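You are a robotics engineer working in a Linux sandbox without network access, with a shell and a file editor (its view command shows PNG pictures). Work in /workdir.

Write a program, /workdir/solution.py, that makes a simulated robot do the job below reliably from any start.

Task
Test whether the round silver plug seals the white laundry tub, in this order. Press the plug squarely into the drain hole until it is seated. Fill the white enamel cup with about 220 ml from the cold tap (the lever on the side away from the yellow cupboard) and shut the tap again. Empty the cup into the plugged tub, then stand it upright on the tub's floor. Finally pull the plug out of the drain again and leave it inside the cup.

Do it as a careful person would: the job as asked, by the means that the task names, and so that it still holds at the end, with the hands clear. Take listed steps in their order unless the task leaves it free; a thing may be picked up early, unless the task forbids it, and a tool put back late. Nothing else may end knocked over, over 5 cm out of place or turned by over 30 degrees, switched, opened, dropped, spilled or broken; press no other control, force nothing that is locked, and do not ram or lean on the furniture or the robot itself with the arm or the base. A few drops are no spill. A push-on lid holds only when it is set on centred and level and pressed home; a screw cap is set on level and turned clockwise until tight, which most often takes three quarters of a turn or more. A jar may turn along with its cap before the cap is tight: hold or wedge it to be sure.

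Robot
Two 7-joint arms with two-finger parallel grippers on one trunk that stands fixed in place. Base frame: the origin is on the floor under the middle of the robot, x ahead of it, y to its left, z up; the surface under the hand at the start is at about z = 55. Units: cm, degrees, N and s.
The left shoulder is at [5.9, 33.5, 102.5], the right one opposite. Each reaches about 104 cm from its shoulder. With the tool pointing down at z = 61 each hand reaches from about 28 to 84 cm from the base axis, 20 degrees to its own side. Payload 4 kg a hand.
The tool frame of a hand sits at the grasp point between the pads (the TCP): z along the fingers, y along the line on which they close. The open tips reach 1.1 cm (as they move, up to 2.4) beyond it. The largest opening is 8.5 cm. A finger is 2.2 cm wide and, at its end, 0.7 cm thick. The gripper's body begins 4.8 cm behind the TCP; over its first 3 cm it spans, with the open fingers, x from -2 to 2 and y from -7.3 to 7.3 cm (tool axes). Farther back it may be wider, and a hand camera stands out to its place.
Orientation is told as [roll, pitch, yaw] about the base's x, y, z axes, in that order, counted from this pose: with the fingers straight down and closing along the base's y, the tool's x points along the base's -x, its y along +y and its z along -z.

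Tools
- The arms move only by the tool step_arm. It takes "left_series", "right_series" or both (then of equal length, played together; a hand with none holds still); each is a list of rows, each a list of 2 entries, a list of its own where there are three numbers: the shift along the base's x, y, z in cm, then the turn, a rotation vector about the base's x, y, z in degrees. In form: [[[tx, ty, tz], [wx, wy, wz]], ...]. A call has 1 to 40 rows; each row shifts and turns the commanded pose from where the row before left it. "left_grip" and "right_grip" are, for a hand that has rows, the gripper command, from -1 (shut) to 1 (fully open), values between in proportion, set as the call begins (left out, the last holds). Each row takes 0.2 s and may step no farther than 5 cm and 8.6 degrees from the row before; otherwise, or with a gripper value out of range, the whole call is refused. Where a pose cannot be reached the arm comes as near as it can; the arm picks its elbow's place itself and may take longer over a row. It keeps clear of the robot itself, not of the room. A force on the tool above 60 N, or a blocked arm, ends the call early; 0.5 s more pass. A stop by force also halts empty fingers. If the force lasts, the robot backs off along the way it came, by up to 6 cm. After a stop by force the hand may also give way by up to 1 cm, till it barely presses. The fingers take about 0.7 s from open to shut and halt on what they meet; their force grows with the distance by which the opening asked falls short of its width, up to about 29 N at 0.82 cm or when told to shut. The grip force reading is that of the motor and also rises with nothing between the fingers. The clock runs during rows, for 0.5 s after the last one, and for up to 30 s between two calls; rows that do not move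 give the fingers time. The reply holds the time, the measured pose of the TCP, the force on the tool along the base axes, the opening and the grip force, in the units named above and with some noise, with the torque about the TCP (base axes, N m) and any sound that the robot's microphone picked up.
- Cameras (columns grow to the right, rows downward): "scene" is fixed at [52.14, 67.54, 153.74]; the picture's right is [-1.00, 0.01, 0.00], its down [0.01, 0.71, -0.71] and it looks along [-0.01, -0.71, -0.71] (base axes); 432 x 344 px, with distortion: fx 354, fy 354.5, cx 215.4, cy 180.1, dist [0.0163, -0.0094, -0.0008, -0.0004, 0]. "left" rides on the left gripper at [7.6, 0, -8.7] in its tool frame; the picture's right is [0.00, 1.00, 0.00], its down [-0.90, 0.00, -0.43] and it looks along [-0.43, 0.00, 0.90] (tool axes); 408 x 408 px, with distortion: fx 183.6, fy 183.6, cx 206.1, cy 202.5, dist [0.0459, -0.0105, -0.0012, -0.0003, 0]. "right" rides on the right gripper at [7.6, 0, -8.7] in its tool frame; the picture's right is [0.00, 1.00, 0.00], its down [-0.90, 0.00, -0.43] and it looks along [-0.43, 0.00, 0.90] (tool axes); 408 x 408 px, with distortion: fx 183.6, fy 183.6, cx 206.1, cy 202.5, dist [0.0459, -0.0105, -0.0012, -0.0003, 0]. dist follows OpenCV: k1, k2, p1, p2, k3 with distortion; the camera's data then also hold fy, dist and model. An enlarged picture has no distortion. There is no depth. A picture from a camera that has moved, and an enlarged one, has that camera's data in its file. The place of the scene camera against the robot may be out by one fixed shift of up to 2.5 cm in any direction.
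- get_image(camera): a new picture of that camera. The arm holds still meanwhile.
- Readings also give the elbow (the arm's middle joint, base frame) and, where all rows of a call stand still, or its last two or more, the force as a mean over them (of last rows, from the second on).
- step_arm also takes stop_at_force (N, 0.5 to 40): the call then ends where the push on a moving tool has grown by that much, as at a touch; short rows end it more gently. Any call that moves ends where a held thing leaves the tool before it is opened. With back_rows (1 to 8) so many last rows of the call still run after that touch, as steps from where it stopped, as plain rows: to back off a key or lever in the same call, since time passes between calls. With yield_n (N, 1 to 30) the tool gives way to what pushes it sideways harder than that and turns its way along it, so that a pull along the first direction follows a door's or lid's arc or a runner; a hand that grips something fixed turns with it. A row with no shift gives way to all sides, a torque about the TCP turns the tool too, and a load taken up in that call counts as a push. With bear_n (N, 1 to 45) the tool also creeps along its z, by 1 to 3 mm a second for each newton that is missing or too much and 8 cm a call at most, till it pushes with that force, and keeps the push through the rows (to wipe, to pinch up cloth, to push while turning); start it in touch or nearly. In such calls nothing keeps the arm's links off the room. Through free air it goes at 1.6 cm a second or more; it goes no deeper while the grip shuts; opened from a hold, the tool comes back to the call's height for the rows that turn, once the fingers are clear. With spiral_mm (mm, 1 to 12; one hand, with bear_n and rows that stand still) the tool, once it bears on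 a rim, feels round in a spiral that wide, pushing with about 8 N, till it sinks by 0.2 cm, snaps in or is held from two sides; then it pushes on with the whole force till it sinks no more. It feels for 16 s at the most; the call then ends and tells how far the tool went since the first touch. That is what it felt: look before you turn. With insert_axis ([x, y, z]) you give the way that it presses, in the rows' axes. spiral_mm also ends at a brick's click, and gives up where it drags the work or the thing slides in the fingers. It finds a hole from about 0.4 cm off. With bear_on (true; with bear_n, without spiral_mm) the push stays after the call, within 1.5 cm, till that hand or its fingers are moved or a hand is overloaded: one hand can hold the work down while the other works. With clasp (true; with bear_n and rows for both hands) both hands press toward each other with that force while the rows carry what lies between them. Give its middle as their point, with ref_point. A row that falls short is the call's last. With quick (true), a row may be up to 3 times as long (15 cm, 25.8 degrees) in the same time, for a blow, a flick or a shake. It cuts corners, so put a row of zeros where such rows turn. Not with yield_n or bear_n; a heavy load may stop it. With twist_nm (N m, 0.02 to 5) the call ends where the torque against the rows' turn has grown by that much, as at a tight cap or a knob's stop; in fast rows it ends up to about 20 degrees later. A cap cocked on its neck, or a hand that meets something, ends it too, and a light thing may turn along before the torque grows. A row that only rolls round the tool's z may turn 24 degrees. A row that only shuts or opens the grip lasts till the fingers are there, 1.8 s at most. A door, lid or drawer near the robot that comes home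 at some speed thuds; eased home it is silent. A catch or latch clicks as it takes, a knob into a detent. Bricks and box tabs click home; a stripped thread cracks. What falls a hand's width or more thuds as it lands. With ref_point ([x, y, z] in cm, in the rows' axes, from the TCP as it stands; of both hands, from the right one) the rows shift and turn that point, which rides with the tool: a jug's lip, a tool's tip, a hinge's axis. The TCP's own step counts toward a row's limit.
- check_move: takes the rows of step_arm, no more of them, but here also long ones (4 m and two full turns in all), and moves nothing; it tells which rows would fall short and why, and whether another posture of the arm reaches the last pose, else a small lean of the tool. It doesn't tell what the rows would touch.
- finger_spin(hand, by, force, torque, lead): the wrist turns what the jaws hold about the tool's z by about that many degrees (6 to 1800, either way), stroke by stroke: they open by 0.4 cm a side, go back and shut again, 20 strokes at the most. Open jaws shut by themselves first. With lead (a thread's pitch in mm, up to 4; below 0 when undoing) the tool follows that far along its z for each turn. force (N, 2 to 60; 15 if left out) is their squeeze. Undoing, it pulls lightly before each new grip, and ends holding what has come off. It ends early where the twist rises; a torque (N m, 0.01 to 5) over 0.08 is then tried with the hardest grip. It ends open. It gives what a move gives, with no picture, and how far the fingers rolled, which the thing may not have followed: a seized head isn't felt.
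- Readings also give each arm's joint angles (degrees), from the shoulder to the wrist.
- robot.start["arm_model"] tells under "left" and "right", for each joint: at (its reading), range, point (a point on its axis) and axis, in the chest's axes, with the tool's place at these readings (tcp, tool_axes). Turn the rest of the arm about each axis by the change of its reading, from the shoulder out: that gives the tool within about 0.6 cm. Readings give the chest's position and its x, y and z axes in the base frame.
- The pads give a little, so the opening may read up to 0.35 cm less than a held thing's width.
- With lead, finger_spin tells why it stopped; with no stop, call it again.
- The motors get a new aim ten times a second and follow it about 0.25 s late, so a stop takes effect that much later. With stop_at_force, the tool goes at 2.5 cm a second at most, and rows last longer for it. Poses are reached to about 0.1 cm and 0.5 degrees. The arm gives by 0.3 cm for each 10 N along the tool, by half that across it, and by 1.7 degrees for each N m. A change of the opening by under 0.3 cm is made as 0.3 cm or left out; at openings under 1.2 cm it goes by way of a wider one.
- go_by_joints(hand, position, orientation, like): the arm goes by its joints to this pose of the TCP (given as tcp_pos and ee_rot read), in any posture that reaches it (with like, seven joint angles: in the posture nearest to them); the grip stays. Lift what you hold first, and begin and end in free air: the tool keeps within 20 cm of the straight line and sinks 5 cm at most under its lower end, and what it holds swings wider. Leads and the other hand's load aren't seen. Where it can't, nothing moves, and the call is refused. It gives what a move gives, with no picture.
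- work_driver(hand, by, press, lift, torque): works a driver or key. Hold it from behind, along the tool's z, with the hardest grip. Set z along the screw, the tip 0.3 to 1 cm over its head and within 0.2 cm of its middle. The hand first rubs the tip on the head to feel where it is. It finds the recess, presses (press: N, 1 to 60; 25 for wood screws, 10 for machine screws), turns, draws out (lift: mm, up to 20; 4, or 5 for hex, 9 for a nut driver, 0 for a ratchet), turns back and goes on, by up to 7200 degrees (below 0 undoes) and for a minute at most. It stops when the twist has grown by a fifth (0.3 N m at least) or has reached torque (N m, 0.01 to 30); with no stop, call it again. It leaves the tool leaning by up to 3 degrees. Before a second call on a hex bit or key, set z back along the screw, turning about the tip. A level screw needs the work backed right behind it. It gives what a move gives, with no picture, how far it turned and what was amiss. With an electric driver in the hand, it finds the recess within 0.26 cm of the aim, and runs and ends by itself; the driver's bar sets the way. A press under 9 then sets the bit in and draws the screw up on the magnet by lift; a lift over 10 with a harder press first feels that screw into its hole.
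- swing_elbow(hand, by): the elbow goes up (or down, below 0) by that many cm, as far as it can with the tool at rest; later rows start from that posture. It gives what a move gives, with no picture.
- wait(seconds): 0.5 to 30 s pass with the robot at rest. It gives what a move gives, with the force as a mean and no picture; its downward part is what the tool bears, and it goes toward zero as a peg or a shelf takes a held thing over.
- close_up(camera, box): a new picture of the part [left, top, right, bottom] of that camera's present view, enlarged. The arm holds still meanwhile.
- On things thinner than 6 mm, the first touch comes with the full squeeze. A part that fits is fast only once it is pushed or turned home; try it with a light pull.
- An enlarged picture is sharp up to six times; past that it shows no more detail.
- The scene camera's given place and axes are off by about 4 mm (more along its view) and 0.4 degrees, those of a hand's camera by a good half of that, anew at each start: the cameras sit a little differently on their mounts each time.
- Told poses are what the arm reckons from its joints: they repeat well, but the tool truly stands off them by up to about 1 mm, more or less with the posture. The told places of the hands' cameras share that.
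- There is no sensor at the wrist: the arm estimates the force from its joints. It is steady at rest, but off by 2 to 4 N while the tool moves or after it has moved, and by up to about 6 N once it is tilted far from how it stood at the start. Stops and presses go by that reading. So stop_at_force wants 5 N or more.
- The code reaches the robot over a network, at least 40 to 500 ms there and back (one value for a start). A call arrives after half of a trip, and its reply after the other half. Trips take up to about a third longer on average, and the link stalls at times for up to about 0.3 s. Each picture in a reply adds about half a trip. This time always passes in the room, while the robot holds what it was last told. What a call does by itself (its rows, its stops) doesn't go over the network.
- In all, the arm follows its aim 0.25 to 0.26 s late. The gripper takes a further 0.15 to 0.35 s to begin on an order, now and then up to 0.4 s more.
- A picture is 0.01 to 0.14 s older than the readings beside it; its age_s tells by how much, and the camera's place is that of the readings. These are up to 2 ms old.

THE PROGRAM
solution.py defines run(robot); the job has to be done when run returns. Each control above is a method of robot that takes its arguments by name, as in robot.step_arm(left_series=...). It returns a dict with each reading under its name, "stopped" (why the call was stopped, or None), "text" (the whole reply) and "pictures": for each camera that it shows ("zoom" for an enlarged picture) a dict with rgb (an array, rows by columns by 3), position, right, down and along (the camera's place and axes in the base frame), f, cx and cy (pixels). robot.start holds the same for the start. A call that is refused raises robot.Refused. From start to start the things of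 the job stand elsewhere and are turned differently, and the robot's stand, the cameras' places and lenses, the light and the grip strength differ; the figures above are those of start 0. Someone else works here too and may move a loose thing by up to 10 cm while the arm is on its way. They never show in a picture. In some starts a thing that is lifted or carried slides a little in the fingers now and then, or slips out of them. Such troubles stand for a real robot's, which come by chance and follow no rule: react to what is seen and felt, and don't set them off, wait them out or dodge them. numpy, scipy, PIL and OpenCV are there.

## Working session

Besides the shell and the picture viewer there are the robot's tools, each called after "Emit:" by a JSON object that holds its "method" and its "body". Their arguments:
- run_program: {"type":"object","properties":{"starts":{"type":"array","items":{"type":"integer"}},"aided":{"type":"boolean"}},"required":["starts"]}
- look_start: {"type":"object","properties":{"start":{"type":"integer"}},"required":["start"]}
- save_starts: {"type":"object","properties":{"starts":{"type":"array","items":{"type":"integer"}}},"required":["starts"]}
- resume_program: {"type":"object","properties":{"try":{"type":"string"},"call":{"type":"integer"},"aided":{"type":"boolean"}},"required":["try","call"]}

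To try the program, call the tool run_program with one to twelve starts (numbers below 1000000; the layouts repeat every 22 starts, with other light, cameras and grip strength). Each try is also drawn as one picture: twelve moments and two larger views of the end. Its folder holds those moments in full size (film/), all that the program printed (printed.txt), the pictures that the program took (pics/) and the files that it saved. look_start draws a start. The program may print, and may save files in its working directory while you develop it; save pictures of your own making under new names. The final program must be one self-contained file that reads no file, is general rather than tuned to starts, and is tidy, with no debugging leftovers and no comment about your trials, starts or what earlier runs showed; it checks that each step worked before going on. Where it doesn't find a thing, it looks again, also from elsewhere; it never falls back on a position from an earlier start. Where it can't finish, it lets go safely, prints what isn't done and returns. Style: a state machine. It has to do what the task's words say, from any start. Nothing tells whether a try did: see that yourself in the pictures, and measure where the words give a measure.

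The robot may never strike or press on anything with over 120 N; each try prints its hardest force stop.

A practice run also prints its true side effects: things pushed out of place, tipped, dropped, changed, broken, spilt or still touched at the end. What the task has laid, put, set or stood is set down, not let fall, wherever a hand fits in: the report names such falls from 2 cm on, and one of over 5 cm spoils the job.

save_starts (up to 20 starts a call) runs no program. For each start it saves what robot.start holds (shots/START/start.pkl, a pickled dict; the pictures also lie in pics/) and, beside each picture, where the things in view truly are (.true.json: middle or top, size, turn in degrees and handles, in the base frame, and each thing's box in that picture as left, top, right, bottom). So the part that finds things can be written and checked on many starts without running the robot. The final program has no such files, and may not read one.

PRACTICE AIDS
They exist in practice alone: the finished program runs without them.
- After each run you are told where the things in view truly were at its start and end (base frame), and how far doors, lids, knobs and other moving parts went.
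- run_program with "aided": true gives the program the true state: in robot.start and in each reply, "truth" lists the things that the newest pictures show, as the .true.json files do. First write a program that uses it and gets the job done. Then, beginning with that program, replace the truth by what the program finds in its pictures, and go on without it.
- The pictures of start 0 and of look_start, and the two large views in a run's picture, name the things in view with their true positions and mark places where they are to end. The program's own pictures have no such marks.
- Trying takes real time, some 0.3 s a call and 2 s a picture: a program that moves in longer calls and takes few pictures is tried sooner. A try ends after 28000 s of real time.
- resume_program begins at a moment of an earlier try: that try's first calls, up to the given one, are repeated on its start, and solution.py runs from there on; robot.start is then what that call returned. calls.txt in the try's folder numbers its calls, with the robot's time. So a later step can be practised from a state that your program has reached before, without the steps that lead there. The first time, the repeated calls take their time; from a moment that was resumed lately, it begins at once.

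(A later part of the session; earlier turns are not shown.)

Emit:
{"method": "run_program", "body": {"starts": [161,164,165,166,172,173,174,175,176,177,178,179], "aided": true}}

```text
start 161: the program ran to its end; ended at 1129 s after 547 calls; force stops 0; side effects: none; picture: runs/049_start161/film.png
truly, at the start (base frame, cm): plug middle [80.5, 26.3, 87.3], turned 21.0 degrees; laundry tub plug hole top [68.1, -2.6, 55.0], turned -45.0 degrees; mixing cup middle [71.1, -23.9, 59.0], turned -162.0 degrees; laundry tub middle [70.3, -0.4, 43.0], turned -45.0 degrees; laundry tub inside top [66.0, -4.7, 55.0], turned -45.0 degrees
truly, at the end (base frame, cm): plug middle [54.3, 5.0, 56.7], turned -145.0 degrees; laundry tub plug hole top [68.1, -2.6, 55.0], turned -45.0 degrees; mixing cup middle [52.8, 5.1, 59.0], turned -180.0 degrees; laundry tub middle [70.3, -0.4, 43.0], turned -45.0 degrees; laundry tub inside top [66.0, -4.7, 55.0], turned -45.0 degrees
truly, parts that move: tap spout turns from 0 (shut) to 60 (open) degrees: 0 at the start, 0 to 0 on the way, 0 at the end; hot tap turns from 0 (shut) to 85 (open) degrees: 0 at the start, 0 to 0 on the way, 0 at the end; cold tap turns from 0 (shut) to 85 (open) degrees: -0 at the start, -0 to -0 on the way, -0 at the end
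Setback in stow_plug: the right hand did not get through: the held thing left the tool.
Setback in stow_plug: the plug had fallen over.
Setback in stow_plug: the plug had fallen over.
Setback in stow_plug: the right hand did not get through: the held thing left the tool.
Setback in stow_plug: the right hand did not get through: the held thing left the tool.
Setback in stow_plug: the plug was not to be seen.
Setback in stow_plug: the fallen plug is not where it was.
Setback in stow_plug: the fallen plug is not where it was.
Setback in stow_plug: the fallen plug is not where it was.
Setback in stow_plug: the plug had fallen over.
Setback in stow_plug: the plug had fallen over.
Done: the plug lies in the cup, which stands upright in the tub.

start 164: the program ran to its end; ended at 1107 s after 643 calls; force stops 0; side effects: none; picture: runs/049_start164/film.png
truly, at the start (base frame, cm): plug middle [78.0, 21.0, 87.3], turned -47.0 degrees; laundry tub plug hole top [71.6, -6.2, 55.0], turned -45.0 degrees; mixing cup middle [66.3, -28.2, 59.0], turned 74.0 degrees; laundry tub middle [73.9, -3.9, 43.0], turned -45.0 degrees; laundry tub inside top [69.5, -8.3, 55.0], turned -45.0 degrees
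truly, at the end (base frame, cm): plug middle [88.9, -5.5, 56.3], turned 41.0 degrees; laundry tub plug hole top [71.6, -6.2, 55.0], turned -45.0 degrees; mixing cup middle [66.8, -21.9, 59.0], turned -149.0 degrees; laundry tub middle [73.9, -3.9, 43.0], turned -45.0 degrees; laundry tub inside top [69.5, -8.3, 55.0], turned -45.0 degrees
truly, parts that move: hot tap turns from 0 (shut) to 85 (open) degrees: 0 at the start, 0 to 0 on the way, 0 at the end; tap spout turns from 0 (shut) to 60 (open) degrees: 0 at the start, 0 to 0 on the way, 0 at the end; cold tap turns from 0 (shut) to 85 (open) degrees: -0 at the start, -0 to -0 on the way, -0 at the end
Setback in stow_plug: the right hand did not get through: the held thing left the tool.
Setback in stow_plug: the right hand did not get through: the held thing left the tool.
Setback in stow_plug: the fallen plug was out of reach.
Setback in stow_plug: the plug had fallen over.
Setback in stow_plug: the fallen plug was out of reach.
Setback in stow_plug: the plug was not to be seen.
Setback in stow_plug: the fallen plug was out of reach.
Setback in stow_plug: the fallen plug was out of reach.
Setback in stow_plug: the fallen plug was out of reach.
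Setback in stow_plug: the fallen plug was out of reach.
Setback in stow_plug: the fallen plug was out of reach.
Setback in stow_plug: the plug was not to be seen.
Not done: leave the plug in the cup, with the hands clear.

start 165: the program ran to its end; ended at 556 s after 247 calls; force stops 0; side effects: none; picture: runs/049_start165/film.png
truly, at the start (base frame, cm): plug middle [65.9, 27.6, 87.3], turned 175.0 degrees; laundry tub plug hole top [64.6, -6.2, 55.0], turned -45.0 degrees; mixing cup middle [53.4, -21.5, 59.0], turned -47.0 degrees; laundry tub middle [66.8, -3.9, 43.0], turned -45.0 degrees; laundry tub inside top [62.4, -8.3, 55.0], turned -45.0 degrees; tap spout middle [78.3, 7.6, 113.0], turned to 0.0 degrees (shut 0.0, open 60.0); hot tap middle [79.3, 17.6, 93.1], turned to 0.0 degrees (shut 0.0, open 85.0)
truly, at the end (base frame, cm): plug middle [63.6, -19.8, 56.7], turned 160.0 degrees; laundry tub plug hole top [64.6, -6.2, 55.0], turned -45.0 degrees; mixing cup middle [64.9, -20.1, 59.0], turned -13.0 degrees; laundry tub middle [66.8, -3.9, 43.0], turned -45.0 degrees; laundry tub inside top [62.4, -8.3, 55.0], turned -45.0 degrees
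truly, parts that move: tap spout turns from 0 (shut) to 60 (open) degrees: 0 at the start, 0 to 0 on the way, 0 at the end; hot tap turns from 0 (shut) to 85 (open) degrees: 0 at the start, 0 to 0 on the way, 0 at the end; cold tap turns from 0 (shut) to 85 (open) degrees: -0 at the start, -0 to -0 on the way, -0 at the end
Setback in place_plug: the fingers missed the plug.
Setback in stow_plug: the right hand did not get through: the held thing left the tool.
Setback in stow_plug: the plug had fallen over.
Setback in stow_plug: the right hand did not get through: the held thing left the tool.
Setback in stow_plug: the right hand did not get through: the held thing left the tool.
Done: the plug lies in the cup, which stands upright in the tub.

start 166: the program ran to its end; ended at 271 s after 137 calls; force stops 0; side effects: none; picture: runs/049_start166/film.png
truly, at the start (base frame, cm): plug middle [77.4, 21.8, 87.3], turned 128.0 degrees; laundry tub plug hole top [64.6, -6.2, 55.0], turned -45.0 degrees; mixing cup middle [51.9, -19.2, 59.0], turned 22.0 degrees; laundry tub middle [66.8, -3.9, 43.0], turned -45.0 degrees; laundry tub inside top [62.4, -8.3, 55.0], turned -45.0 degrees
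truly, at the end (base frame, cm): plug middle [63.4, -17.9, 56.7], turned 130.0 degrees; laundry tub plug hole top [64.6, -6.2, 55.0], turned -45.0 degrees; mixing cup middle [65.0, -17.7, 59.0], turned 11.0 degrees; laundry tub middle [66.8, -3.9, 43.0], turned -45.0 degrees; laundry tub inside top [62.4, -8.3, 55.0], turned -45.0 degrees
truly, parts that move: tap spout turns from 0 (shut) to 60 (open) degrees: 0 at the start, 0 to 0 on the way, 0 at the end; cold tap turns from 0 (shut) to 85 (open) degrees: -0 at the start, -0 to -0 on the way, -0 at the end; hot tap turns from 0 (shut) to 85 (open) degrees: 0 at the start, 0 to 0 on the way, 0 at the end
Setback in stow_plug: the right hand did not get through: the held thing left the tool.
Setback in stow_plug: the right hand did not get through: the held thing left the tool.
Setback in stow_plug: the right hand did not get through: the held thing left the tool.
Done: the plug lies in the cup, which stands upright in the tub.

start 172: the program ran to its end; ended at 309 s after 136 calls; force stops 0; side effects: none; picture: runs/049_start172/film.png
truly, at the start (base frame, cm): plug middle [85.7, 11.9, 87.3], turned -111.0 degrees; laundry tub plug hole top [61.3, 0.0, 55.0], turned -90.0 degrees; mixing cup middle [45.4, 4.7, 59.0], turned -121.0 degrees; laundry tub middle [64.4, 0.0, 43.0], turned -90.0 degrees; laundry tub inside top [58.3, 0.0, 55.0], turned -90.0 degrees; tap spout middle [80.7, 0.0, 113.0], turned to 0.0 degrees (shut 0.0, open 60.0)
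truly, at the end (base frame, cm): plug middle [49.9, 7.2, 56.7], turned 40.0 degrees; laundry tub plug hole top [61.3, 0.0, 55.0], turned -90.0 degrees; mixing cup middle [48.8, 6.2, 59.0], turned -134.0 degrees; laundry tub middle [64.4, 0.0, 43.0], turned -90.0 degrees; laundry tub inside top [58.3, 0.0, 55.0], turned -90.0 degrees
truly, parts that move: tap spout turns from 0 (shut) to 60 (open) degrees: 0 at the start, 0 to 0 on the way, 0 at the end; cold tap turns from 0 (shut) to 85 (open) degrees: -0 at the start, -0 to -0 on the way, -0 at the end; hot tap turns from 0 (shut) to 85 (open) degrees: 0 at the start, 0 to 0 on the way, 0 at the end
Setback in stow_plug: the left hand did not get through: the held thing left the tool.
Setback in stow_plug: the right hand did not get through: the held thing left the tool.
Setback in stow_plug: the right hand did not get through: the held thing left the tool.
Done: the plug lies in the cup, which stands upright in the tub.

start 173: the program ran to its end; ended at 274 s after 130 calls; force stops 0; side effects: none; picture: runs/049_start173/film.png
truly, at the start (base frame, cm): plug middle [72.7, 23.1, 87.3], turned -40.0 degrees; laundry tub plug hole top [64.6, -6.2, 55.0], turned -45.0 degrees; mixing cup middle [65.2, -22.6, 59.0], turned -22.0 degrees; laundry tub middle [66.8, -3.9, 43.0], turned -45.0 degrees; laundry tub inside top [62.4, -8.3, 55.0], turned -45.0 degrees
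truly, at the end (base frame, cm): plug middle [62.1, -18.4, 56.7], turned -21.0 degrees; laundry tub plug hole top [64.6, -6.2, 55.0], turned -45.0 degrees; mixing cup middle [63.4, -18.9, 59.0], turned -23.0 degrees; laundry tub middle [66.8, -3.9, 43.0], turned -45.0 degrees; laundry tub inside top [62.4, -8.3, 55.0], turned -45.0 degrees
truly, parts that move: tap spout turns from 0 (shut) to 60 (open) degrees: 0 at the start, 0 to 0 on the way, 0 at the end; cold tap turns from 0 (shut) to 85 (open) degrees: -0 at the start, -0 to -0 on the way, -0 at the end; hot tap turns from 0 (shut) to 85 (open) degrees: 0 at the start, 0 to 0 on the way, 0 at the end
Setback in stow_plug: the right hand did not get through: the held thing left the tool.
Setback in stow_plug: the right hand did not get through: the held thing left the tool.
Setback in stow_plug: the right hand did not get through: the held thing left the tool.
Done: the plug lies in the cup, which stands upright in the tub.

start 174: the program ran to its end; ended at 1001 s after 529 calls; force stops 0; side effects: none; picture: runs/049_start174/film.png
truly, at the start (base frame, cm): plug middle [84.9, 2.3, 87.3], turned -66.0 degrees; laundry tub plug hole top [56.3, -5.0, 55.0], turned -90.0 degrees; mixing cup middle [52.4, -16.2, 59.0], turned 146.0 degrees; laundry tub middle [59.5, -5.0, 43.0], turned -90.0 degrees; laundry tub inside top [53.3, -5.0, 55.0], turned -90.0 degrees; tap spout middle [75.7, -5.0, 113.0], turned to 0.0 degrees (shut 0.0, open 60.0)
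truly, at the end (base frame, cm): plug middle [54.8, -5.6, 56.3], turned -99.0 degrees; laundry tub plug hole top [56.3, -5.0, 55.0], turned -90.0 degrees; mixing cup middle [48.4, 10.1, 59.0], turned 130.0 degrees; laundry tub middle [59.5, -5.0, 43.0], turned -90.0 degrees; laundry tub inside top [53.3, -5.0, 55.0], turned -90.0 degrees
truly, parts that move: tap spout turns from 0 (shut) to 60 (open) degrees: 0 at the start, 0 to 0 on the way, 0 at the end; hot tap turns from 0 (shut) to 85 (open) degrees: 0 at the start, 0 to 0 on the way, -0 at the end; cold tap turns from 0 (shut) to 85 (open) degrees: -0 at the start, -0 to -0 on the way, -0 at the end
Setback in stow_plug: the left hand did not get through: the held thing left the tool.
Setback in stow_plug: the left hand did not get through: the held thing left the tool.
Setback in stow_plug: the plug was not to be seen.
Setback in stow_plug: the right hand did not get through: stopped in row 24 (right hand): the force on the tool changed by as much as was asked; the commanded pose now lies on the row's line, as far along as the tool got.
Setback in stow_plug: the plug was not to be seen.
Setback in stow_plug: the plug was not to be seen.
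Setback in stow_plug: the plug was not to be seen.
Setback in stow_plug: the plug is not where it was.
Setback in stow_plug: the plug was not to be seen.
Setback in stow_plug: the plug is not where it was.
Setback in stow_plug: the plug was not to be seen.
Setback in stow_plug: the plug was not to be seen.
Not done: leave the plug in the cup, with the hands clear.

start 175: the program ran to its end; ended at 887 s after 569 calls; force stops 0; side effects: none; picture: runs/049_start175/film.png
truly, at the start (base frame, cm): plug middle [37.6, 65.5, 87.3], turned -99.0 degrees; laundry tub plug hole top [55.0, 41.3, 55.0], turned 0.0 degrees; mixing cup middle [46.9, 38.6, 59.0], turned -76.0 degrees; laundry tub middle [55.0, 44.4, 43.0], turned 0.0 degrees; laundry tub inside top [55.0, 38.3, 55.0], turned 0.0 degrees; tap spout middle [55.0, 60.7, 113.0], turned to 0.0 degrees (shut 0.0, open 60.0); hot tap middle [48.7, 68.5, 93.1], turned to 0.0 degrees (shut 0.0, open 85.0); cold tap middle [61.4, 68.5, 93.1], turned to -0.0 degrees (shut 0.0, open 85.0)
truly, at the end (base frame, cm): plug middle [55.1, 41.7, 56.3], turned 27.0 degrees; laundry tub plug hole top [55.0, 41.3, 55.0], turned 0.0 degrees; mixing cup middle [42.3, 37.2, 59.0], turned -125.0 degrees; laundry tub middle [55.0, 44.4, 43.0], turned 0.0 degrees; laundry tub inside top [55.0, 38.3, 55.0], turned 0.0 degrees; tap spout middle [55.0, 60.7, 113.0], turned to 0.0 degrees (shut 0.0, open 60.0)
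truly, parts that move: tap spout turns from 0 (shut) to 60 (open) degrees: 0 at the start, 0 to 0 on the way, 0 at the end; hot tap turns from 0 (shut) to 85 (open) degrees: 0 at the start, 0 to 0 on the way, 0 at the end; cold tap turns from 0 (shut) to 85 (open) degrees: -0 at the start, -0 to -0 on the way, -0 at the end
Setback in stow_plug: the left hand did not get through: the held thing left the tool.
Setback in stow_plug: the left hand did not get through: the held thing left the tool.
Setback in stow_plug: the plug was not to be seen.
Setback in stow_plug: the plug was not to be seen.
Setback in stow_plug: the plug was not to be seen.
Setback in stow_plug: the plug is not where it was.
Setback in stow_plug: the plug was not to be seen.
Setback in stow_plug: the plug was not to be seen.
Setback in stow_plug: the plug was not to be seen.
Setback in stow_plug: the plug is not where it was.
Setback in stow_plug: the plug was not to be seen.
Setback in stow_plug: the plug was not to be seen.
Not done: leave the plug in the cup, with the hands clear.

start 176: the program crashed; ended at 93 s after 45 calls; force stops 0; side effects: none; picture: runs/049_start176/film.png
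truly, at the start (base frame, cm): plug middle [77.6, 10.1, 87.3], turned -138.0 degrees; laundry tub plug hole top [51.3, 0.0, 55.0], turned -90.0 degrees; mixing cup middle [58.4, -11.0, 59.0], turned -158.0 degrees; laundry tub middle [54.4, 0.0, 43.0], turned -90.0 degrees; laundry tub inside top [48.3, 0.0, 55.0], turned -90.0 degrees; tap spout middle [70.7, 0.0, 113.0], turned to 0.0 degrees (shut 0.0, open 60.0); hot tap middle [78.5, 6.4, 93.1], turned to 0.0 degrees (shut 0.0, open 85.0)
truly, at the end (base frame, cm): plug middle [51.1, 0.4, 56.3], turned -140.0 degrees; laundry tub plug hole top [51.3, 0.0, 55.0], turned -90.0 degrees; mixing cup middle [57.9, -1.0, 59.0], turned -158.0 degrees; laundry tub middle [54.4, 0.0, 43.0], turned -90.0 degrees; laundry tub inside top [48.3, 0.0, 55.0], turned -90.0 degrees; cold tap middle [78.5, -6.4, 93.1], turned to -0.0 degrees (shut 0.0, open 85.0); hot tap middle [78.5, 6.4, 93.1], turned to 0.0 degrees (shut 0.0, open 85.0); tap spout middle [70.7, 0.0, 113.0], turned to 0.0 degrees (shut 0.0, open 60.0)
truly, parts that move: tap spout turns from 0 (shut) to 60 (open) degrees: 0 at the start, 0 to 0 on the way, 0 at the end; hot tap turns from 0 (shut) to 85 (open) degrees: 0 at the start, 0 to 0 on the way, 0 at the end; cold tap turns from 0 (shut) to 85 (open) degrees: -0 at the start, -0 to -0 on the way, -0 at the end
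Setback in press_plug: the cup is not where it was.
Traceback (most recent call last):
  File "/workdir/sol.py", line 1659, in run
    state = getattr(job, state)()
  File "/workdir/drop3.py", line 12, in press_plug
    job.move_cup(*job.cup_places()); return 'stow_plug'
    ~~~~~~~~~~~~^^^^^^^^^^^^^^^^^^^
  File "/workdir/sol.py", line 1357, in move_cup
    options = carry_options(self.rng, self.cup, self.handle, goals, dislike, height)
  File "/workdir/sol.py", line 750, in carry_options
    grasp, _, cost = wall_grasps(rng, foot, handle, (0, 30))
                     ~~~~~~~~~~~^^^^^^^^^^^^^^^^^^^^^^^^^^^^
  File "/workdir/sol.py", line 717, in wall_grasps
    tips = foot + (WALL_R - 0.2 - 0.4 * np.sin(slope))[:, None] * bearing(side) + ahead[:, None] * bearing(heading)
           ~~~~~^~~~~~~~~~~~~~~~~~~~~~~~~~~~~~~~~~~~~~~~~~~~~~~~~~~~~~~~~~~~~~~
TypeError: unsupported operand type(s) for +: 'NoneType' and 'float'

start 177: the program ran to its end; ended at 300 s after 132 calls; force stops 0; side effects: none; picture: runs/049_start177/film.png
truly, at the start (base frame, cm): plug middle [69.1, 25.5, 87.3], turned -122.0 degrees; laundry tub plug hole top [64.6, -6.2, 55.0], turned -45.0 degrees; mixing cup middle [76.8, -11.7, 59.0], turned 117.0 degrees; laundry tub middle [66.8, -3.9, 43.0], turned -45.0 degrees; laundry tub inside top [62.4, -8.3, 55.0], turned -45.0 degrees; tap spout middle [78.3, 7.6, 113.0], turned to 0.0 degrees (shut 0.0, open 60.0); hot tap middle [79.3, 17.6, 93.1], turned to 0.0 degrees (shut 0.0, open 85.0)
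truly, at the end (base frame, cm): plug middle [54.5, -12.1, 56.7], turned -107.0 degrees; laundry tub plug hole top [64.6, -6.2, 55.0], turned -45.0 degrees; mixing cup middle [53.5, -13.2, 59.0], turned -136.0 degrees; laundry tub middle [66.8, -3.9, 43.0], turned -45.0 degrees; laundry tub inside top [62.4, -8.3, 55.0], turned -45.0 degrees
truly, parts that move: tap spout turns from 0 (shut) to 60 (open) degrees: 0 at the start, 0 to 0 on the way, 0 at the end; hot tap turns from 0 (shut) to 85 (open) degrees: 0 at the start, 0 to 0 on the way, 0 at the end; cold tap turns from 0 (shut) to 85 (open) degrees: -0 at the start, -0 to -0 on the way, -0 at the end
Setback in stow_plug: the right hand did not get through: the held thing left the tool.
Setback in stow_plug: the right hand did not get through: the held thing left the tool.
Setback in stow_plug: the right hand did not get through: the held thing left the tool.
Done: the plug lies in the cup, which stands upright in the tub.

start 178: the program ran to its end; ended at 344 s after 146 calls; force stops 0; side effects: none; picture: runs/049_start178/film.png
truly, at the start (base frame, cm): plug middle [70.1, 35.1, 87.3], turned -165.0 degrees; laundry tub plug hole top [64.6, 0.9, 55.0], turned -45.0 degrees; mixing cup middle [63.5, 9.5, 59.0], turned 30.0 degrees; laundry tub middle [66.8, 3.1, 43.0], turned -45.0 degrees; laundry tub inside top [62.4, -1.2, 55.0], turned -45.0 degrees
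truly, at the end (base frame, cm): plug middle [58.4, 13.8, 56.7], turned 36.0 degrees; laundry tub plug hole top [64.6, 0.9, 55.0], turned -45.0 degrees; mixing cup middle [59.5, 14.6, 59.0], turned 45.0 degrees; laundry tub middle [66.8, 3.1, 43.0], turned -45.0 degrees; laundry tub inside top [62.4, -1.2, 55.0], turned -45.0 degrees
truly, parts that move: tap spout turns from 0 (shut) to 60 (open) degrees: 0 at the start, 0 to 0 on the way, 0 at the end; hot tap turns from 0 (shut) to 85 (open) degrees: 0 at the start, 0 to 0 on the way, 0 at the end; cold tap turns from 0 (shut) to 85 (open) degrees: -0 at the start, -0 to -0 on the way, -0 at the end
Setback in place_plug: the fingers missed the cup.
Setback in stow_plug: the left hand did not get through: the held thing left the tool.
Setback in stow_plug: the left hand did not get through: the held thing left the tool.
Setback in stow_plug: the left hand did not get through: the held thing left the tool.
Done: the plug lies in the cup, which stands upright in the tub.

start 179: the program ran to its end; ended at 738 s after 405 calls; force stops 0; side effects: none; picture: runs/049_start179/film.png
truly, at the start (base frame, cm): plug middle [80.2, 12.9, 87.3], turned -152.0 degrees; laundry tub plug hole top [56.3, -5.0, 55.0], turned -90.0 degrees; mixing cup middle [68.0, -5.6, 59.0], turned -77.0 degrees; laundry tub middle [59.4, -5.0, 43.0], turned -90.0 degrees; laundry tub inside top [53.3, -5.0, 55.0], turned -90.0 degrees; tap spout middle [75.7, -5.0, 113.0], turned to 0.0 degrees (shut 0.0, open 60.0)
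truly, at the end (base frame, cm): plug middle [61.4, -20.0, 56.7], turned 16.0 degrees; laundry tub plug hole top [56.3, -5.0, 55.0], turned -90.0 degrees; mixing cup middle [61.8, -21.5, 59.0], turned -81.0 degrees; laundry tub middle [59.4, -5.0, 43.0], turned -90.0 degrees; laundry tub inside top [53.3, -5.0, 55.0], turned -90.0 degrees
truly, parts that move: tap spout turns from 0 (shut) to 60 (open) degrees: 0 at the start, 0 to 0 on the way, 0 at the end; cold tap turns from 0 (shut) to 85 (open) degrees: -0 at the start, -0 to -0 on the way, -0 at the end; hot tap turns from 0 (shut) to 85 (open) degrees: 0 at the start, 0 to 0 on the way, 0 at the end
Setback in stow_plug: the fingers missed the plug.
Setback in stow_plug: the right hand did not get through: the held thing left the tool.
Setback in stow_plug: the plug had fallen over.
Setback in stow_plug: the plug had fallen over.
Setback in stow_plug: the right hand did not get through: the held thing left the tool.
Setback in stow_plug: the right hand did not get through: the held thing left the tool.
Setback in stow_plug: the plug had fallen over.
Setback in stow_plug: the plug had fallen over.
Done: the plug lies in the cup, which stands upright in the tub.
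```

```bash
cd /workdir && ls && wc -l src/*.py && cat solution.py && cat build.py
```

```text
__pycache__
aided.py
build.py
d1.txt
d2.txt
dev.py
drop.py
drop2.py
drop3.py
dry.py
ds.py
e1.py
e10.py
e11.py
e12.py
e2.py
e3.py
e4.py
e5.py
e6.py
e7.py
e8.py
e9.py
ed.py
f1.py
f2.py
g1.py
g2.py
g3.py
g4.py
g5.py
g6.py
g7.py
g8.py
g9.py
grid.py
kin.py
last.py
lib0.py
m1.py
m2.py
m3.py
m4.py
mg.py
mont.py
ortho.py
pics
pl.py
pz.py
rep.py
res.py
res2.py
res3.py
res_cfg.txt
runs
shots
sol.py
solution.py
solution_025.py
solution_v3.py
solution_v4.py
solution_v5.py
solution_v6.py
solution_v7.py
src
src_v1
src_v2
src_v3
src_v4
src_v5
start0
stress.py
stress2.py
stress3.py
t1.py
t10.py
t2.py
t3.py
t4.py
t5.py
t6.py
t7.py
t8.py
t9.py
tab.py
tr.py
v
vk.py
vp.py
w1.py
w2.py
w3.py
  303 src/a_head.py
  312 src/b_plan.py
  212 src/c_moves.py
  245 src/d_see.py
  601 src/e_job.py
 1673 total
import sys; sys.path.insert(0,'/workdir')
from drop3 import run
import glob
src=''.join(open(f).read() for f in sorted(glob.glob('/workdir/src/[a-z]_*.py')))
open('/workdir/sol.py','w').write(src)
```

```bash
cd /workdir && cat src/e_job.py
```

```text
# ---------------------------------------------------------------- the job

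GUARD = 10              # N at which a hand stops on its way in to a thing
ATTEMPTS = 10           # setbacks that one state may have
KNOB_GRIP, DISC_GRIP, CUP_GRIP = (1.6, 2.4), (6.0, 7.2), (0.55, 1.5)    # openings of fingers that hold well
# Views: the ranges of the distance and of the slant from straight down, and the spread that has to show.
LEVEL_VIEW, DRAIN_VIEW, RIM_VIEW = ((26, 60), (30, 46), 4.5), ((28, 50), (0, 25), 4.5), ((28, 50), (0, 10), 4.5)
# Where things may stand: the middle, the reach in x and y, and the view.
FLOOR_AREA = np.array([-3.0, 0.0, FLOOR]), (19, 22), ((48, 60), (0, 14), 12)
DECK_AREAS = [(np.array([26.0, y, DECK]), (6, 14), ((28, 42), (10, 35), 10)) for y in (14, -14)]
AFTER_SETBACK = {"empty_cup": "check_plug"}
STEPS = [("plug the drain", ("find_tub", "survey", "place_plug", "press_plug")),
         ("fill the cup", ("place_cup", "fill_cup")),
         ("empty the cup into the plugged tub and stand it up", ("check_plug", "empty_cup", "check_cup")),
         ("leave the plug in the cup, with the hands clear", ("stow_plug", "clear_hands"))]


def around(foot, radius, height):
    return foot + np.vstack([ring(radius, 12), ring(radius, 12) + height * UP])


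def distinct(found, count):
    """The best places that are not one and the same, out of those found."""
    places = []
    for place, _ in found:
        if all(apart(place, better) > 2.5 for better in places):
            places.append(place)
    return places[:count]


class Hold:
    """A thing in a hand, and the key poses that the hand has gone through since the grasp."""

    def __init__(self, body, hand, thing, opening, narrowest, grasp):
        self.body, self.hand, self.thing, self.opening, self.narrowest = body, hand, thing, opening, narrowest
        self.trail, self.offset = [grasp], np.zeros(3)

    @property
    def foot(self):
        return self.body.tcp(self.hand) + self.body.axes(self.hand) @ self.offset

    @foot.setter
    def foot(self, foot):
        self.offset = (foot - self.body.tcp(self.hand)) @ self.body.axes(self.hand)


class Job:
    """The state machine: each state is a method that does one step, checks it and names the next."""

    def __init__(self, robot):
        self.body = Body(robot)
        self.rng = self.body.rng
        self.overview = robot.start["pictures"]
        self.plug = self.cup = None         # where their feet stand, while that is known
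        self.handle = 0.0                   # which way the cup's handle points
        self.plug_hint = DECK_AREAS[0][0]   # where the search for the plug begins
        self.viewpoints = deque(maxlen=2)
        self.pours = 0                      # how often the cup has been tipped since it was filled
        self.plugs_turn = False             # whether the plug was the last thing moved to make room
        self.hold = None
        self.reaching = None                # a hand whose fingers are among the things

    # ---- looking

    def plug_balls(self):
        return [] if self.plug is None else [plug_shape(self.plug), balls(self.plug + np.outer([1.7, 3], UP), 1.2)]

    def cup_balls(self):
        return [] if self.cup is None else [cup_shape(self.cup, self.handle)]

    def things(self):
        return self.plug_balls() + self.cup_balls()

    def room(self, things=()):
        return Room(self.body.frame, things)

    def take_view(self, target, view, hiding=()):
        """Takes a hand's camera to a new place from which it sees the target; gives that hand."""
        body = self.body
        options = view_options(self.rng, self.room(), target, *view, self.viewpoints, hiding)
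        hand = body.engage(options, self.things())[0]
        self.viewpoints.append(body.tcp(hand) + body.axes(hand) @ CAMERA)
        return hand

    def close_look(self, hand, thing, guess):
        return self.body.picture(hand, around(guess, thing.radius + 3.5, thing.height))

    def see(self, hand, thing, guess):
        return spot(self.close_look(hand, thing, guess), thing, guess)

    def look_over(self, area, thing):
        """Takes a picture of an area from a new place; gives the hand and the picture."""
        middle, reach, view = area
        hand = self.take_view(middle, view)
        wide, long = np.add(reach, 5)
        corners = middle + [(x, y, z) for x in (-wide, wide) for y in (-long, long) for z in (0, thing.height)]
        return hand, self.body.picture(hand, corners)

    def seek(self, thing, area):
        """Looks over an area, then closely at what is most like the thing."""
        hand, picture = self.look_over(area, thing)
        for guess in distinct(standing(picture, thing, *area[:2]), 3):
            picture = self.close_look(hand, thing, guess)
            foot = spot(picture, thing, guess)
            if foot is not None:
                return foot, picture
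        return None, None

    def see_fallen(self, hand, thing, guess):
        """The lie of a fallen thing near the guess, and its score."""
        picture = self.body.picture(hand, around(thing.frames(guess, thing.tilt)[0], thing.height + 6, 0))
        return lying(picture, thing, guess, (1.8, 1.8, 27))[0]

    def seek_fallen(self, thing):
        """The lie of a fallen thing anywhere on the tub's floor, or None."""
        hand, picture = self.look_over(FLOOR_AREA, thing)
        guesses = distinct(lying(picture, thing, level(FLOOR_AREA[0]), (*FLOOR_AREA[1], 180)), 4)
        lie, quality = max((self.see_fallen(hand, thing, guess) for guess in guesses), key=lambda found: found[1])
        return lie if quality >= thing.least else None

    def find_cup(self):
        """Looks from new places till the cup and its handle are plain; then for a cup that has fallen over."""
        best = 0.0
        for _ in range(4):
            foot, picture = self.seek(CUP, FLOOR_AREA)
            if foot is not None:
                self.cup, (handle, margin) = foot, handle_in(picture, foot)
                if margin > best:
                    self.handle, best = handle, margin
                if best > 0.25:
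                    return
        if self.cup is None:
            self.pick_up(FALLEN_CUP, cup_righting, CUP_GRIP)

    def find_plug(self):
        """Looks on the deck, on the floor and on the cup's rim; then for a plug that has turned over."""
        decks = sorted(DECK_AREAS, key=lambda area: apart(area[0], self.plug_hint))
        areas = [FLOOR_AREA, *decks] if self.plug_hint[0] < BASIN[1] else [*decks, FLOOR_AREA]
        for area in areas[:1] + areas:
            self.plug = self.seek(PLUG, area)[0]
            if self.plug is not None:
                return
        on_rim = self.seek(PLUG, (self.cup + CUP_HEIGHT * UP, (5, 5), RIM_VIEW))[0]
        if on_rim is not None and apart(on_rim, self.cup) > 2.3:
            self.plug = on_rim
        else:
            self.pick_up(FALLEN_PLUG, plug_righting, DISC_GRIP)

    def locate(self):
        if self.cup is None:
            self.find_cup()
        if self.plug is None:
            self.find_plug()
        self.plug_hint = self.plug

    def plug_aim(self, picture):
        """Finds the plug on the way in; gives the shift from where it was believed to be."""
        believed, self.plug = self.plug, spot(picture, PLUG, self.plug)
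        if self.plug is None or apart(self.plug, believed) > 1.3:
            raise Setback("the plug is not where it was")
        return self.plug - believed

    def cup_aim(self, hand):
        believed, self.cup = self.cup, self.see(hand, CUP, self.cup)
        if self.cup is None or apart(self.cup, believed) > 1.3:
            self.cup = None
            raise Setback("the cup is not where it was")
        return self.cup - believed

    def plug_offset(self, hand):
        """How far the plug lies off the middle of the drain, both seen in one picture."""
        picture = self.close_look(hand, FLANGE, DRAIN)
        self.plug = spot(picture, PLUG, DRAIN)
        return np.inf if self.plug is None else apart(self.plug, self.drain_in(picture))

    @staticmethod
    def drain_in(picture):
        drain = spot(picture, FLANGE, DRAIN, 1.0)
        return DRAIN if drain is None else drain

    def gauge(self, hand):
        """The ml in the cup, seen from this hand."""
        picture = self.body.picture(hand, around(self.cup, 6.0, CUP_HEIGHT))
        self.cup = spot(picture, CUP, self.cup, 1.5)
        if self.cup is None:
            raise Setback("the cup is not where it was")
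        return water_volume(picture, self.cup)

    def see_held_plug(self):
        """Finds how the plug sits in the fingers now; gives the picture."""
        hold = self.hold
        picture = self.body.picture(hold.hand, around(hold.foot - 2 * UP, PLUG_R + 2.5, PLUG_HEIGHT + 2))
        hold.foot = held_plug_in(picture, hold.foot)
        return picture

    # ---- handling

    def take(self, hand, keys, thing, foot, widths):
        """Goes in through these keys, the last being the grasp, and shuts the fingers on the thing."""
        body = self.body
        self.reaching, opening = hand, body.width(hand)
        body.follow(hand, keys, cm=0.5, stop_at_force=GUARD)
        body.grip(hand, 0)
        if not widths[0] < body.width(hand) < widths[1]:
            body.grip(hand, opening)
            raise Setback(f"the fingers missed the {thing.name}")
        self.hold = Hold(body, hand, thing, opening, widths[0] - 0.05, keys[-1])
        self.hold.foot = foot

    def take_plug(self, hand, grasp):
        foot, self.plug = self.plug, None
        self.take(hand, [backed(grasp, 5), grasp], PLUG, foot, KNOB_GRIP)

    def take_cup(self, hand, keys):
        foot, self.cup = self.cup, None
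        self.take(hand, keys, CUP, foot, CUP_GRIP)

    def carry(self, keys, **pace):
        hold = self.hold
        for key in np.atleast_2d(keys):
            self.body.follow(hold.hand, [hold.trail[-1], key], **pace)
            hold.trail.append(key)
            if self.body.width(hold.hand) < hold.narrowest:
                raise Setback(f"the {hold.thing.name} has slid toward the finger tips")

    def lower(self, depth):
        """Lowers the held thing by `depth` at most; gives how far it went till it touched, or infinity."""
        body, hand = self.body, self.hold.hand
        top = body.tcp(hand)[2]
        return top - body.tcp(hand)[2] if body.nudge(hand, -depth * UP, cm=0.3, stop_at_force=6) else np.inf

    def land(self, goal, early):
        """Takes the held thing over the goal and lowers it till it touches, `early` cm too soon at most."""
        hold = self.hold
        self.carry(shifted(hold.trail[-1], level(goal - hold.foot)), cm=1.0)
        gap = hold.foot[2] - goal[2]
        if not gap - early < self.lower(gap + 2.0) < np.inf:
            raise Setback(f"the {hold.thing.name} did not touch down where it should")

    def let_go(self, opening=None):
        hold, self.hold = self.hold, None
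        if hold.thing is PLUG:
            self.plug_hint = hold.foot
        self.body.grip(hold.hand, opening or hold.opening)

    def leave(self, keys):
        """Lets go and leaves through these keys, the first being where the hand was expected to be."""
        body, hand = self.body, self.hold.hand
        self.let_go()
        body.nudge(hand, 0.4 * UP)
        body.follow(hand, shifted(keys, body.tcp(hand) - keys[0, :3]), cm=1.2)
        self.reaching = None

    def move_plug(self, goals, leans, clearance=CLEARANCE):
        body = self.body
        options = plug_options(self.rng, self.room(self.cup_balls()), self.plug, goals, leans, clearance)
        hand, keys = body.engage(options, self.cup_balls(), self.plug_balls())
        goal = landing(self.plug, keys[1], keys[7])
        plugging = apart(goal, DRAIN) < 0.1
        picture = self.close_look(hand, PLUG, self.plug)
        keys[1:4, :3] += self.plug_aim(picture)
        if plugging and apart(self.plug, DRAIN) < 1.5:
            goal = self.drain_in(picture)
        self.take_plug(hand, keys[1])
        self.carry(keys[2:4], cm=0.7)
        self.carry(keys[4:7])
        self.see_held_plug()
        self.land(goal, 1.8)
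        if plugging:
            body.press(hand, 15)
        self.leave(keys[7:])
        self.plug = self.see(hand, PLUG, goal)

    def free_plug(self):
        """Draws the plug out from beside the tap, with as much room for the fingers as can be had."""
        goals = scatter(self.rng, [25, 14, DECK], [27, 20, DECK]) * [1, np.sign(self.plug[1]), 1]
        for clearance in np.arange(CLEARANCE, -0.3, -0.15):
            with suppress(NoWay):
                return self.move_plug(goals, (30, 85), clearance)
        raise NoWay("there is no room for the fingers at the plug")

    def move_cup(self, goals, dislike=0, height=3.5, fallen=()):
        options = carry_options(self.rng, self.cup, self.handle, goals, dislike, height)
        hand, keys = self.body.engage(options, [*self.plug_balls(), *fallen], self.cup_balls())
        goal = landing(self.cup, keys[2], keys[6])
        keys[1:4, :3] += self.cup_aim(hand)
        self.take_cup(hand, keys[1:3])
        self.carry(keys[3:6], cm=1.2)
        self.land(goal, 3.5)
        self.handle += keys[6, 3] - keys[2, 3]
        self.leave(keys[6:])
        self.cup = self.see(hand, CUP, goal)

    def take_cup_away(self, place, fallen=()):
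        """Lifts the cup higher than a plug on its edge, and stands it well away from this place."""
        goals, dislike = self.cup_places()
        close = crowding(np.linalg.norm(level(goals - place), axis=1), 25)
        self.move_cup(goals, dislike + 40 * close, 2 * PLUG_R + 0.7, fallen)

    def pick_up(self, thing, righting, widths):
        """Stands a fallen thing up or, where it lies too badly for that, lays it down within better reach.
        The cup is taken away where it may hide, prop up or block the plug. Always ends in a setback,
        so that the state looks afresh."""
        body, lie = self.body, self.seek_fallen(thing)
        if lie is None:
            if thing is FALLEN_PLUG:
                self.take_cup_away(self.cup)
            raise Setback(f"the {thing.name} was not to be seen")
        for upright in (True, False):
            options = righting(self.rng, lie, upright)
            with suppress(NoWay):
                hand, keys = body.engage(options, self.things(), [options.load])
                break
        else:
            if thing is FALLEN_PLUG:
                self.take_cup_away(lie, [options.load])
            raise Setback(f"the fallen {thing.name} was out of reach")
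        seen, quality = self.see_fallen(hand, thing, lie)
        if quality < thing.least:
            seen = lie
        if apart(seen, lie) > 1.3:
            raise Setback(f"the fallen {thing.name} is not where it was")
        keys[1:4] = moved_round(keys[1:4], level(lie), level(seen), np.full(3, seen[2] - lie[2]))
        self.take(hand, keys[1:3], thing, thing.frames(seen, thing.tilt)[0], widths)
        self.carry(keys[3:5], cm=1.2)
        if self.lower(RIGHTING_LIFT + 2) == np.inf:
            raise Setback(f"the {thing.name} did not touch down")
        self.leave(keys[5:])
        raise Setback(f"the {thing.name} had fallen over")

    def make_room(self):
        """Takes the plug, if it is out of the drain, and the cup by turns to where upright fingers reach them."""
        goals, dislike = self.cup_places()
        self.plugs_turn = not self.plugs_turn and apart(self.plug, DRAIN) > 1.5
        if self.plugs_turn:
            with suppress(NoWay):
                return self.move_plug(self.rng.choice(goals[dislike <= np.percentile(dislike, 35)], WAYS), (0, 52))
        return self.move_cup(goals, dislike)

    def cup_places(self):
        shoulders = [arm.points[1] for arm in self.body.arms.values()]
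        return standing_room(self.rng, min(shoulders, key=lambda shoulder: apart(shoulder, DRAIN)))

    # ---- the tap

    def swing_lever(self, hand, angle):
        """Turns the gripped lever about its pivot, toward the front where the angle is positive."""
        count = int(abs(angle) / 2.5) + 1
        rotvec = np.array([0, -angle / count, 0])
        path = [turn(rotvec * k) @ (self.body.tcp(hand) - LEVER_PIVOT) for k in range(count + 1)]
        self.body.step(hand, np.diff(path, axis=0), np.tile(rotvec, (count, 1)))

    def grip_lever(self, hand):
        """Shuts the fingers on the lever and moves over till it lies midway between them."""
        body = self.body
        body.grip(hand, 0)
        for _ in range(3):
            push = body.force(hand) @ body.axes(hand)[:, 1]
            if abs(push) < 8:
                break
            play = max(body.width(hand) - 1.5, 0)
            body.nudge(hand, body.axes(hand)[:, 1] * (0.015 * push + np.sign(push) * play / 2))
        if not 1.0 < body.width(hand) < 2.0:
            raise Setback("the fingers missed the cold lever")

    def draw_water(self, hand, watcher, volume):
        """Runs a thin stream till the cup is nearly full enough, and shuts the tap."""
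        body = self.body
        opened, since, pause, rate = LEVER_ANGLE, body.clock(), 7.0 if volume < 100 else 2.0, 3.0
        try:
            self.swing_lever(hand, opened)
            while volume + 2.2 * rate < WANTED_ML:
                body.wait(pause)
                before, volume = volume, self.gauge(watcher)
                span, since = body.clock() - since, body.clock()
                rate += ((volume - before) / span - rate) * min(span / 6, 1)
                change = 0.7 if rate < 1.5 else -0.7 if rate > 5.5 else 0
                if opened + change > 13:
                    raise Setback("no water arrives in the cup")
                if change:
                    opened += change
                    self.swing_lever(hand, change)
                pause = np.clip((WANTED_ML - volume) / max(rate, 3) * 0.6 - 1.5, 0.5, 8)
        finally:
            self.swing_lever(hand, -opened)
            body.bear(hand, [1, 0, 0], 20)

    def settled_volume(self, hand, watcher):
        """The ml in the cup once its level stands still."""
        for _ in range(3):
            volume = self.gauge(watcher)
            self.body.wait(4)
            if self.gauge(watcher) < volume + 4:
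                return volume
            self.body.bear(hand, [1, 0, 0], 25)
        raise Setback("the tap keeps running")

    # ---- the states

    def find_tub(self):
        body = self.body
        pictures = [Picture(data, Frame()) for data in self.overview.values()]
        place, quality = tub_in(pictures, np.array([58.0, 0.0, 0.0]), (33, 60, 120), 3)
        if quality > 0.4:
            body.set_frame(Frame(*place))
            return "survey"
        body.set_frame(Frame())
        for hand, side in zip(HANDS, (1, -1)):
            shifts, turns = np.tile([-0.2, -0.1 * side, 0.2], (10, 1)), np.tile([0, 0, -3 * side], (10, 1))
            body.step(hand, shifts, turns, stop_at_force=GUARD)
        self.overview = {name: body.call("get_image", camera=name)["pictures"][name] for name in ("scene", *HANDS)}
        raise Setback("the tub is not to be seen")

    def survey(self):
        """Fixes the tub's frame by a look from above."""
        body = self.body
        hand = self.take_view(FLOOR_AREA[0], FLOOR_AREA[2])
        pictures = [body.picture(hand, points) for points in (TUB_OUTLINE[:, 0], around(FLOOR_AREA[0], 32, 0))]
        pictures += [Picture(self.overview[camera], body.frame) for camera in HANDS]
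        place, quality = tub_in(pictures, np.zeros(3), (2.5, 2.5, 5), 0.5)
        drain = self.see(hand, FLANGE, level(place) + FLOOR * UP)
        if quality < 0.5:
            raise Setback("the tub does not look as expected")
        origin = body.frame.to_base(place if drain is None else drain)
        body.set_frame(Frame(origin[0], origin[1], body.frame.angle + place[2]))
        return "place_plug"

    def place_plug(self):
        self.locate()
        if apart(self.plug, DRAIN) < 0.8:
            return "press_plug"
        if apart(self.cup, DRAIN) < 8.9 or apart(self.cup + 6 * bearing(self.handle), DRAIN) < 6.2:
            self.move_cup(*self.cup_places())
            return "place_plug"
        try:
            self.move_plug(DRAIN, (0, 52))
        except NoWay:
            if self.plug[2] > RIM:
                self.free_plug()
            else:
                self.move_cup(*self.cup_places())
        return "place_plug"

    def press_plug(self):
        body = self.body
        self.locate()
        hand, keys = body.engage(press_options(self.rng, self.plug), self.cup_balls(), self.plug_balls())
        believed = self.plug
        if self.plug_offset(hand) > 0.5:
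            if self.plug is not None and apart(self.plug, DRAIN) < 0.8:
                self.move_plug(DRAIN, (0, 30))
            return "place_plug"
        keys[1, :3] += self.plug - believed
        self.reaching, self.plug = hand, None
        body.follow(hand, shifted(keys[1], 1.2 * UP), cm=0.5, stop_at_force=GUARD)
        touched = body.nudge(hand, -2.2 * UP, cm=0.3, stop_at_force=6)
        if not touched or abs(body.tcp(hand)[2] - keys[1, 2]) > 0.6:
            raise Setback("the knob of the plug was not felt at its height", "place_plug")
        pressed = body.press(hand, 33)
        body.nudge(hand, 2 * UP)
        body.follow(hand, keys[0])
        self.reaching = None
        if self.plug_offset(hand) > 0.6 or not pressed:
            raise Setback("the plug is not seated", "place_plug")
        return "place_cup"

    def place_cup(self):
        self.locate()
        if apart(self.cup, FILL_SPOT) < 1.0:
            return "fill_cup"
        self.move_cup(FILL_SPOT)
        return "place_cup"

    def fill_cup(self):
        body = self.body
        self.locate()
        if apart(self.cup, FILL_SPOT) > 1.7:
            return "place_cup"
        hand, keys = body.engage(lever_options(self.rng), self.things(), water=True)
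        arm = body.arms[hand]
        gripping = arm.reach(body.posture(hand)[None], keys[1, :3], attitude(keys[1]), 10)[0]
        needed = np.vstack([arm.body(posture, LEVER_OPENING) for posture in (body.posture(hand), gripping)])
        options = view_options(self.rng, self.room([needed]), self.cup + CUP_HEIGHT * UP, *LEVEL_VIEW)
        watcher = body.engage(options, self.things(), busy=(hand, needed), water=True)[0]
        try:
            body.follow(hand, keys[1], cm=0.5, stop_at_force=GUARD)
            self.grip_lever(hand)
            while (volume := self.settled_volume(hand, watcher)) < WANTED_ML - 15:
                self.draw_water(hand, watcher, volume)
        finally:
            body.grip(hand, LEVER_OPENING)
            body.follow(hand, keys[0], cm=1.0)
        print(f"The cup holds about {volume:.0f} ml.")
        self.pours = 0
        return "check_plug"

    def check_plug(self):
        """The plug has to sit in the drain both before and after the pouring."""
        self.locate()
        if not any(self.plug_offset(self.take_view(DRAIN, DRAIN_VIEW, self.cup_balls())) < 0.8 for _ in range(2)):
            raise Setback("the plug has not stayed in the drain", "place_plug")
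        return "check_cup" if self.pours else "empty_cup"

    def empty_cup(self):
        body = self.body
        self.locate()
        options = pour_options(self.rng, self.cup, self.handle, *self.cup_places())
        hand, keys = body.engage(options, self.plug_balls(), self.cup_balls())
        goal = landing(self.cup, keys[2], keys[8])
        keys[1:4, :3] += self.cup_aim(hand)
        self.take_cup(hand, keys[1:3])
        self.carry(keys[3:5], cm=1.0, degrees=4.0)
        self.carry(keys[5], degrees=3.0)
        body.wait(2)
        self.pours += 1
        self.carry(keys[6:8])
        self.land(goal, 4.0)
        self.handle += keys[8, 3] - keys[2, 3]
        self.leave(keys[8:])
        self.cup = self.see(hand, CUP, goal)
        return "check_plug"

    def check_cup(self):
        self.locate()
        left = self.gauge(self.take_view(self.cup + CUP_HEIGHT * UP, LEVEL_VIEW))
        if left > 20 and self.pours < 3:
            return "empty_cup"
        if left > 20:
            print(f"Not done: about {left:.0f} ml seem to stay in the cup.")
        return "stow_plug"

    def stow_plug(self):
        body = self.body
        self.locate()
        if apart(self.plug, self.cup) < 1.2:
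            return "clear_hands"
        try:
            options = stow_options(self.rng, self.room(self.cup_balls()), self.plug, self.cup)
            hand, keys = body.engage(options, self.cup_balls(), self.plug_balls())
        except NoWay:
            self.make_room()
            return "stow_plug"
        keys[1:3, :3] += self.plug_aim(self.close_look(hand, PLUG, self.plug))
        self.take_plug(hand, keys[1])
        self.carry(keys[2:4], cm=1.2)
        self.cup = spot(self.see_held_plug(), CUP, self.cup)
        if self.cup is None:
            raise Setback("the cup is not where it was")
        self.land(self.cup + CUP_BOTTOM * UP, 3.5)
        self.let_go(3.0)
        body.nudge(hand, 12 * UP)
        self.reaching = None
        picture = self.close_look(hand, CUP, self.cup)
        self.cup = spot(picture, CUP, self.cup)
        self.plug = None if self.cup is None else spot(picture, PLUG, self.cup + CUP_BOTTOM * UP, 0.8)
        return "stow_plug"

    def clear_hands(self):
        for hand in HANDS:
            self.body.park(hand, self.things())
        return "done"

    def recover(self, setback):
        """Puts back what a hand still holds, and takes that hand out from among the things."""
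        body, hold = self.body, self.hold
        if isinstance(setback, NoWay):
            self.plug = None
        try:
            if hold and body.width(hold.hand) > 0.15 and len(hold.trail) > 1:
                body.follow(hold.hand, hold.trail[:0:-1], cm=1.2)
                self.lower(hold.trail[1][2] - hold.trail[0][2] + 1)
        finally:
            if hold:
                self.let_go()
            hand, self.reaching = self.reaching, None
            if hand:
                body.withdraw(hand)


def run(robot):
    job, state, visits, setbacks = Job(robot), "find_tub", Counter(), Counter()
    while state != "done" and setbacks[state] < ATTEMPTS and visits[state] < 3 * ATTEMPTS:
        visits[state] += 1
        try:
            state = getattr(job, state)()
        except Setback as setback:
            print(f"Setback in {state}: {setback}.")
            setbacks[state] += 1
            state = setback.state or AFTER_SETBACK.get(state, state)
            with suppress(Setback):
                job.recover(setback)
    if state == "done":
        print("Done: the plug lies in the cup, which stands upright in the tub.")
        return
    if state != "find_tub":
        with suppress(Setback):
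            job.clear_hands()
    first = next(number for number, (_, states) in enumerate(STEPS) if state in states)
    print("Not done: " + "; ".join(step for step, _ in STEPS[first:]) + ".")
```

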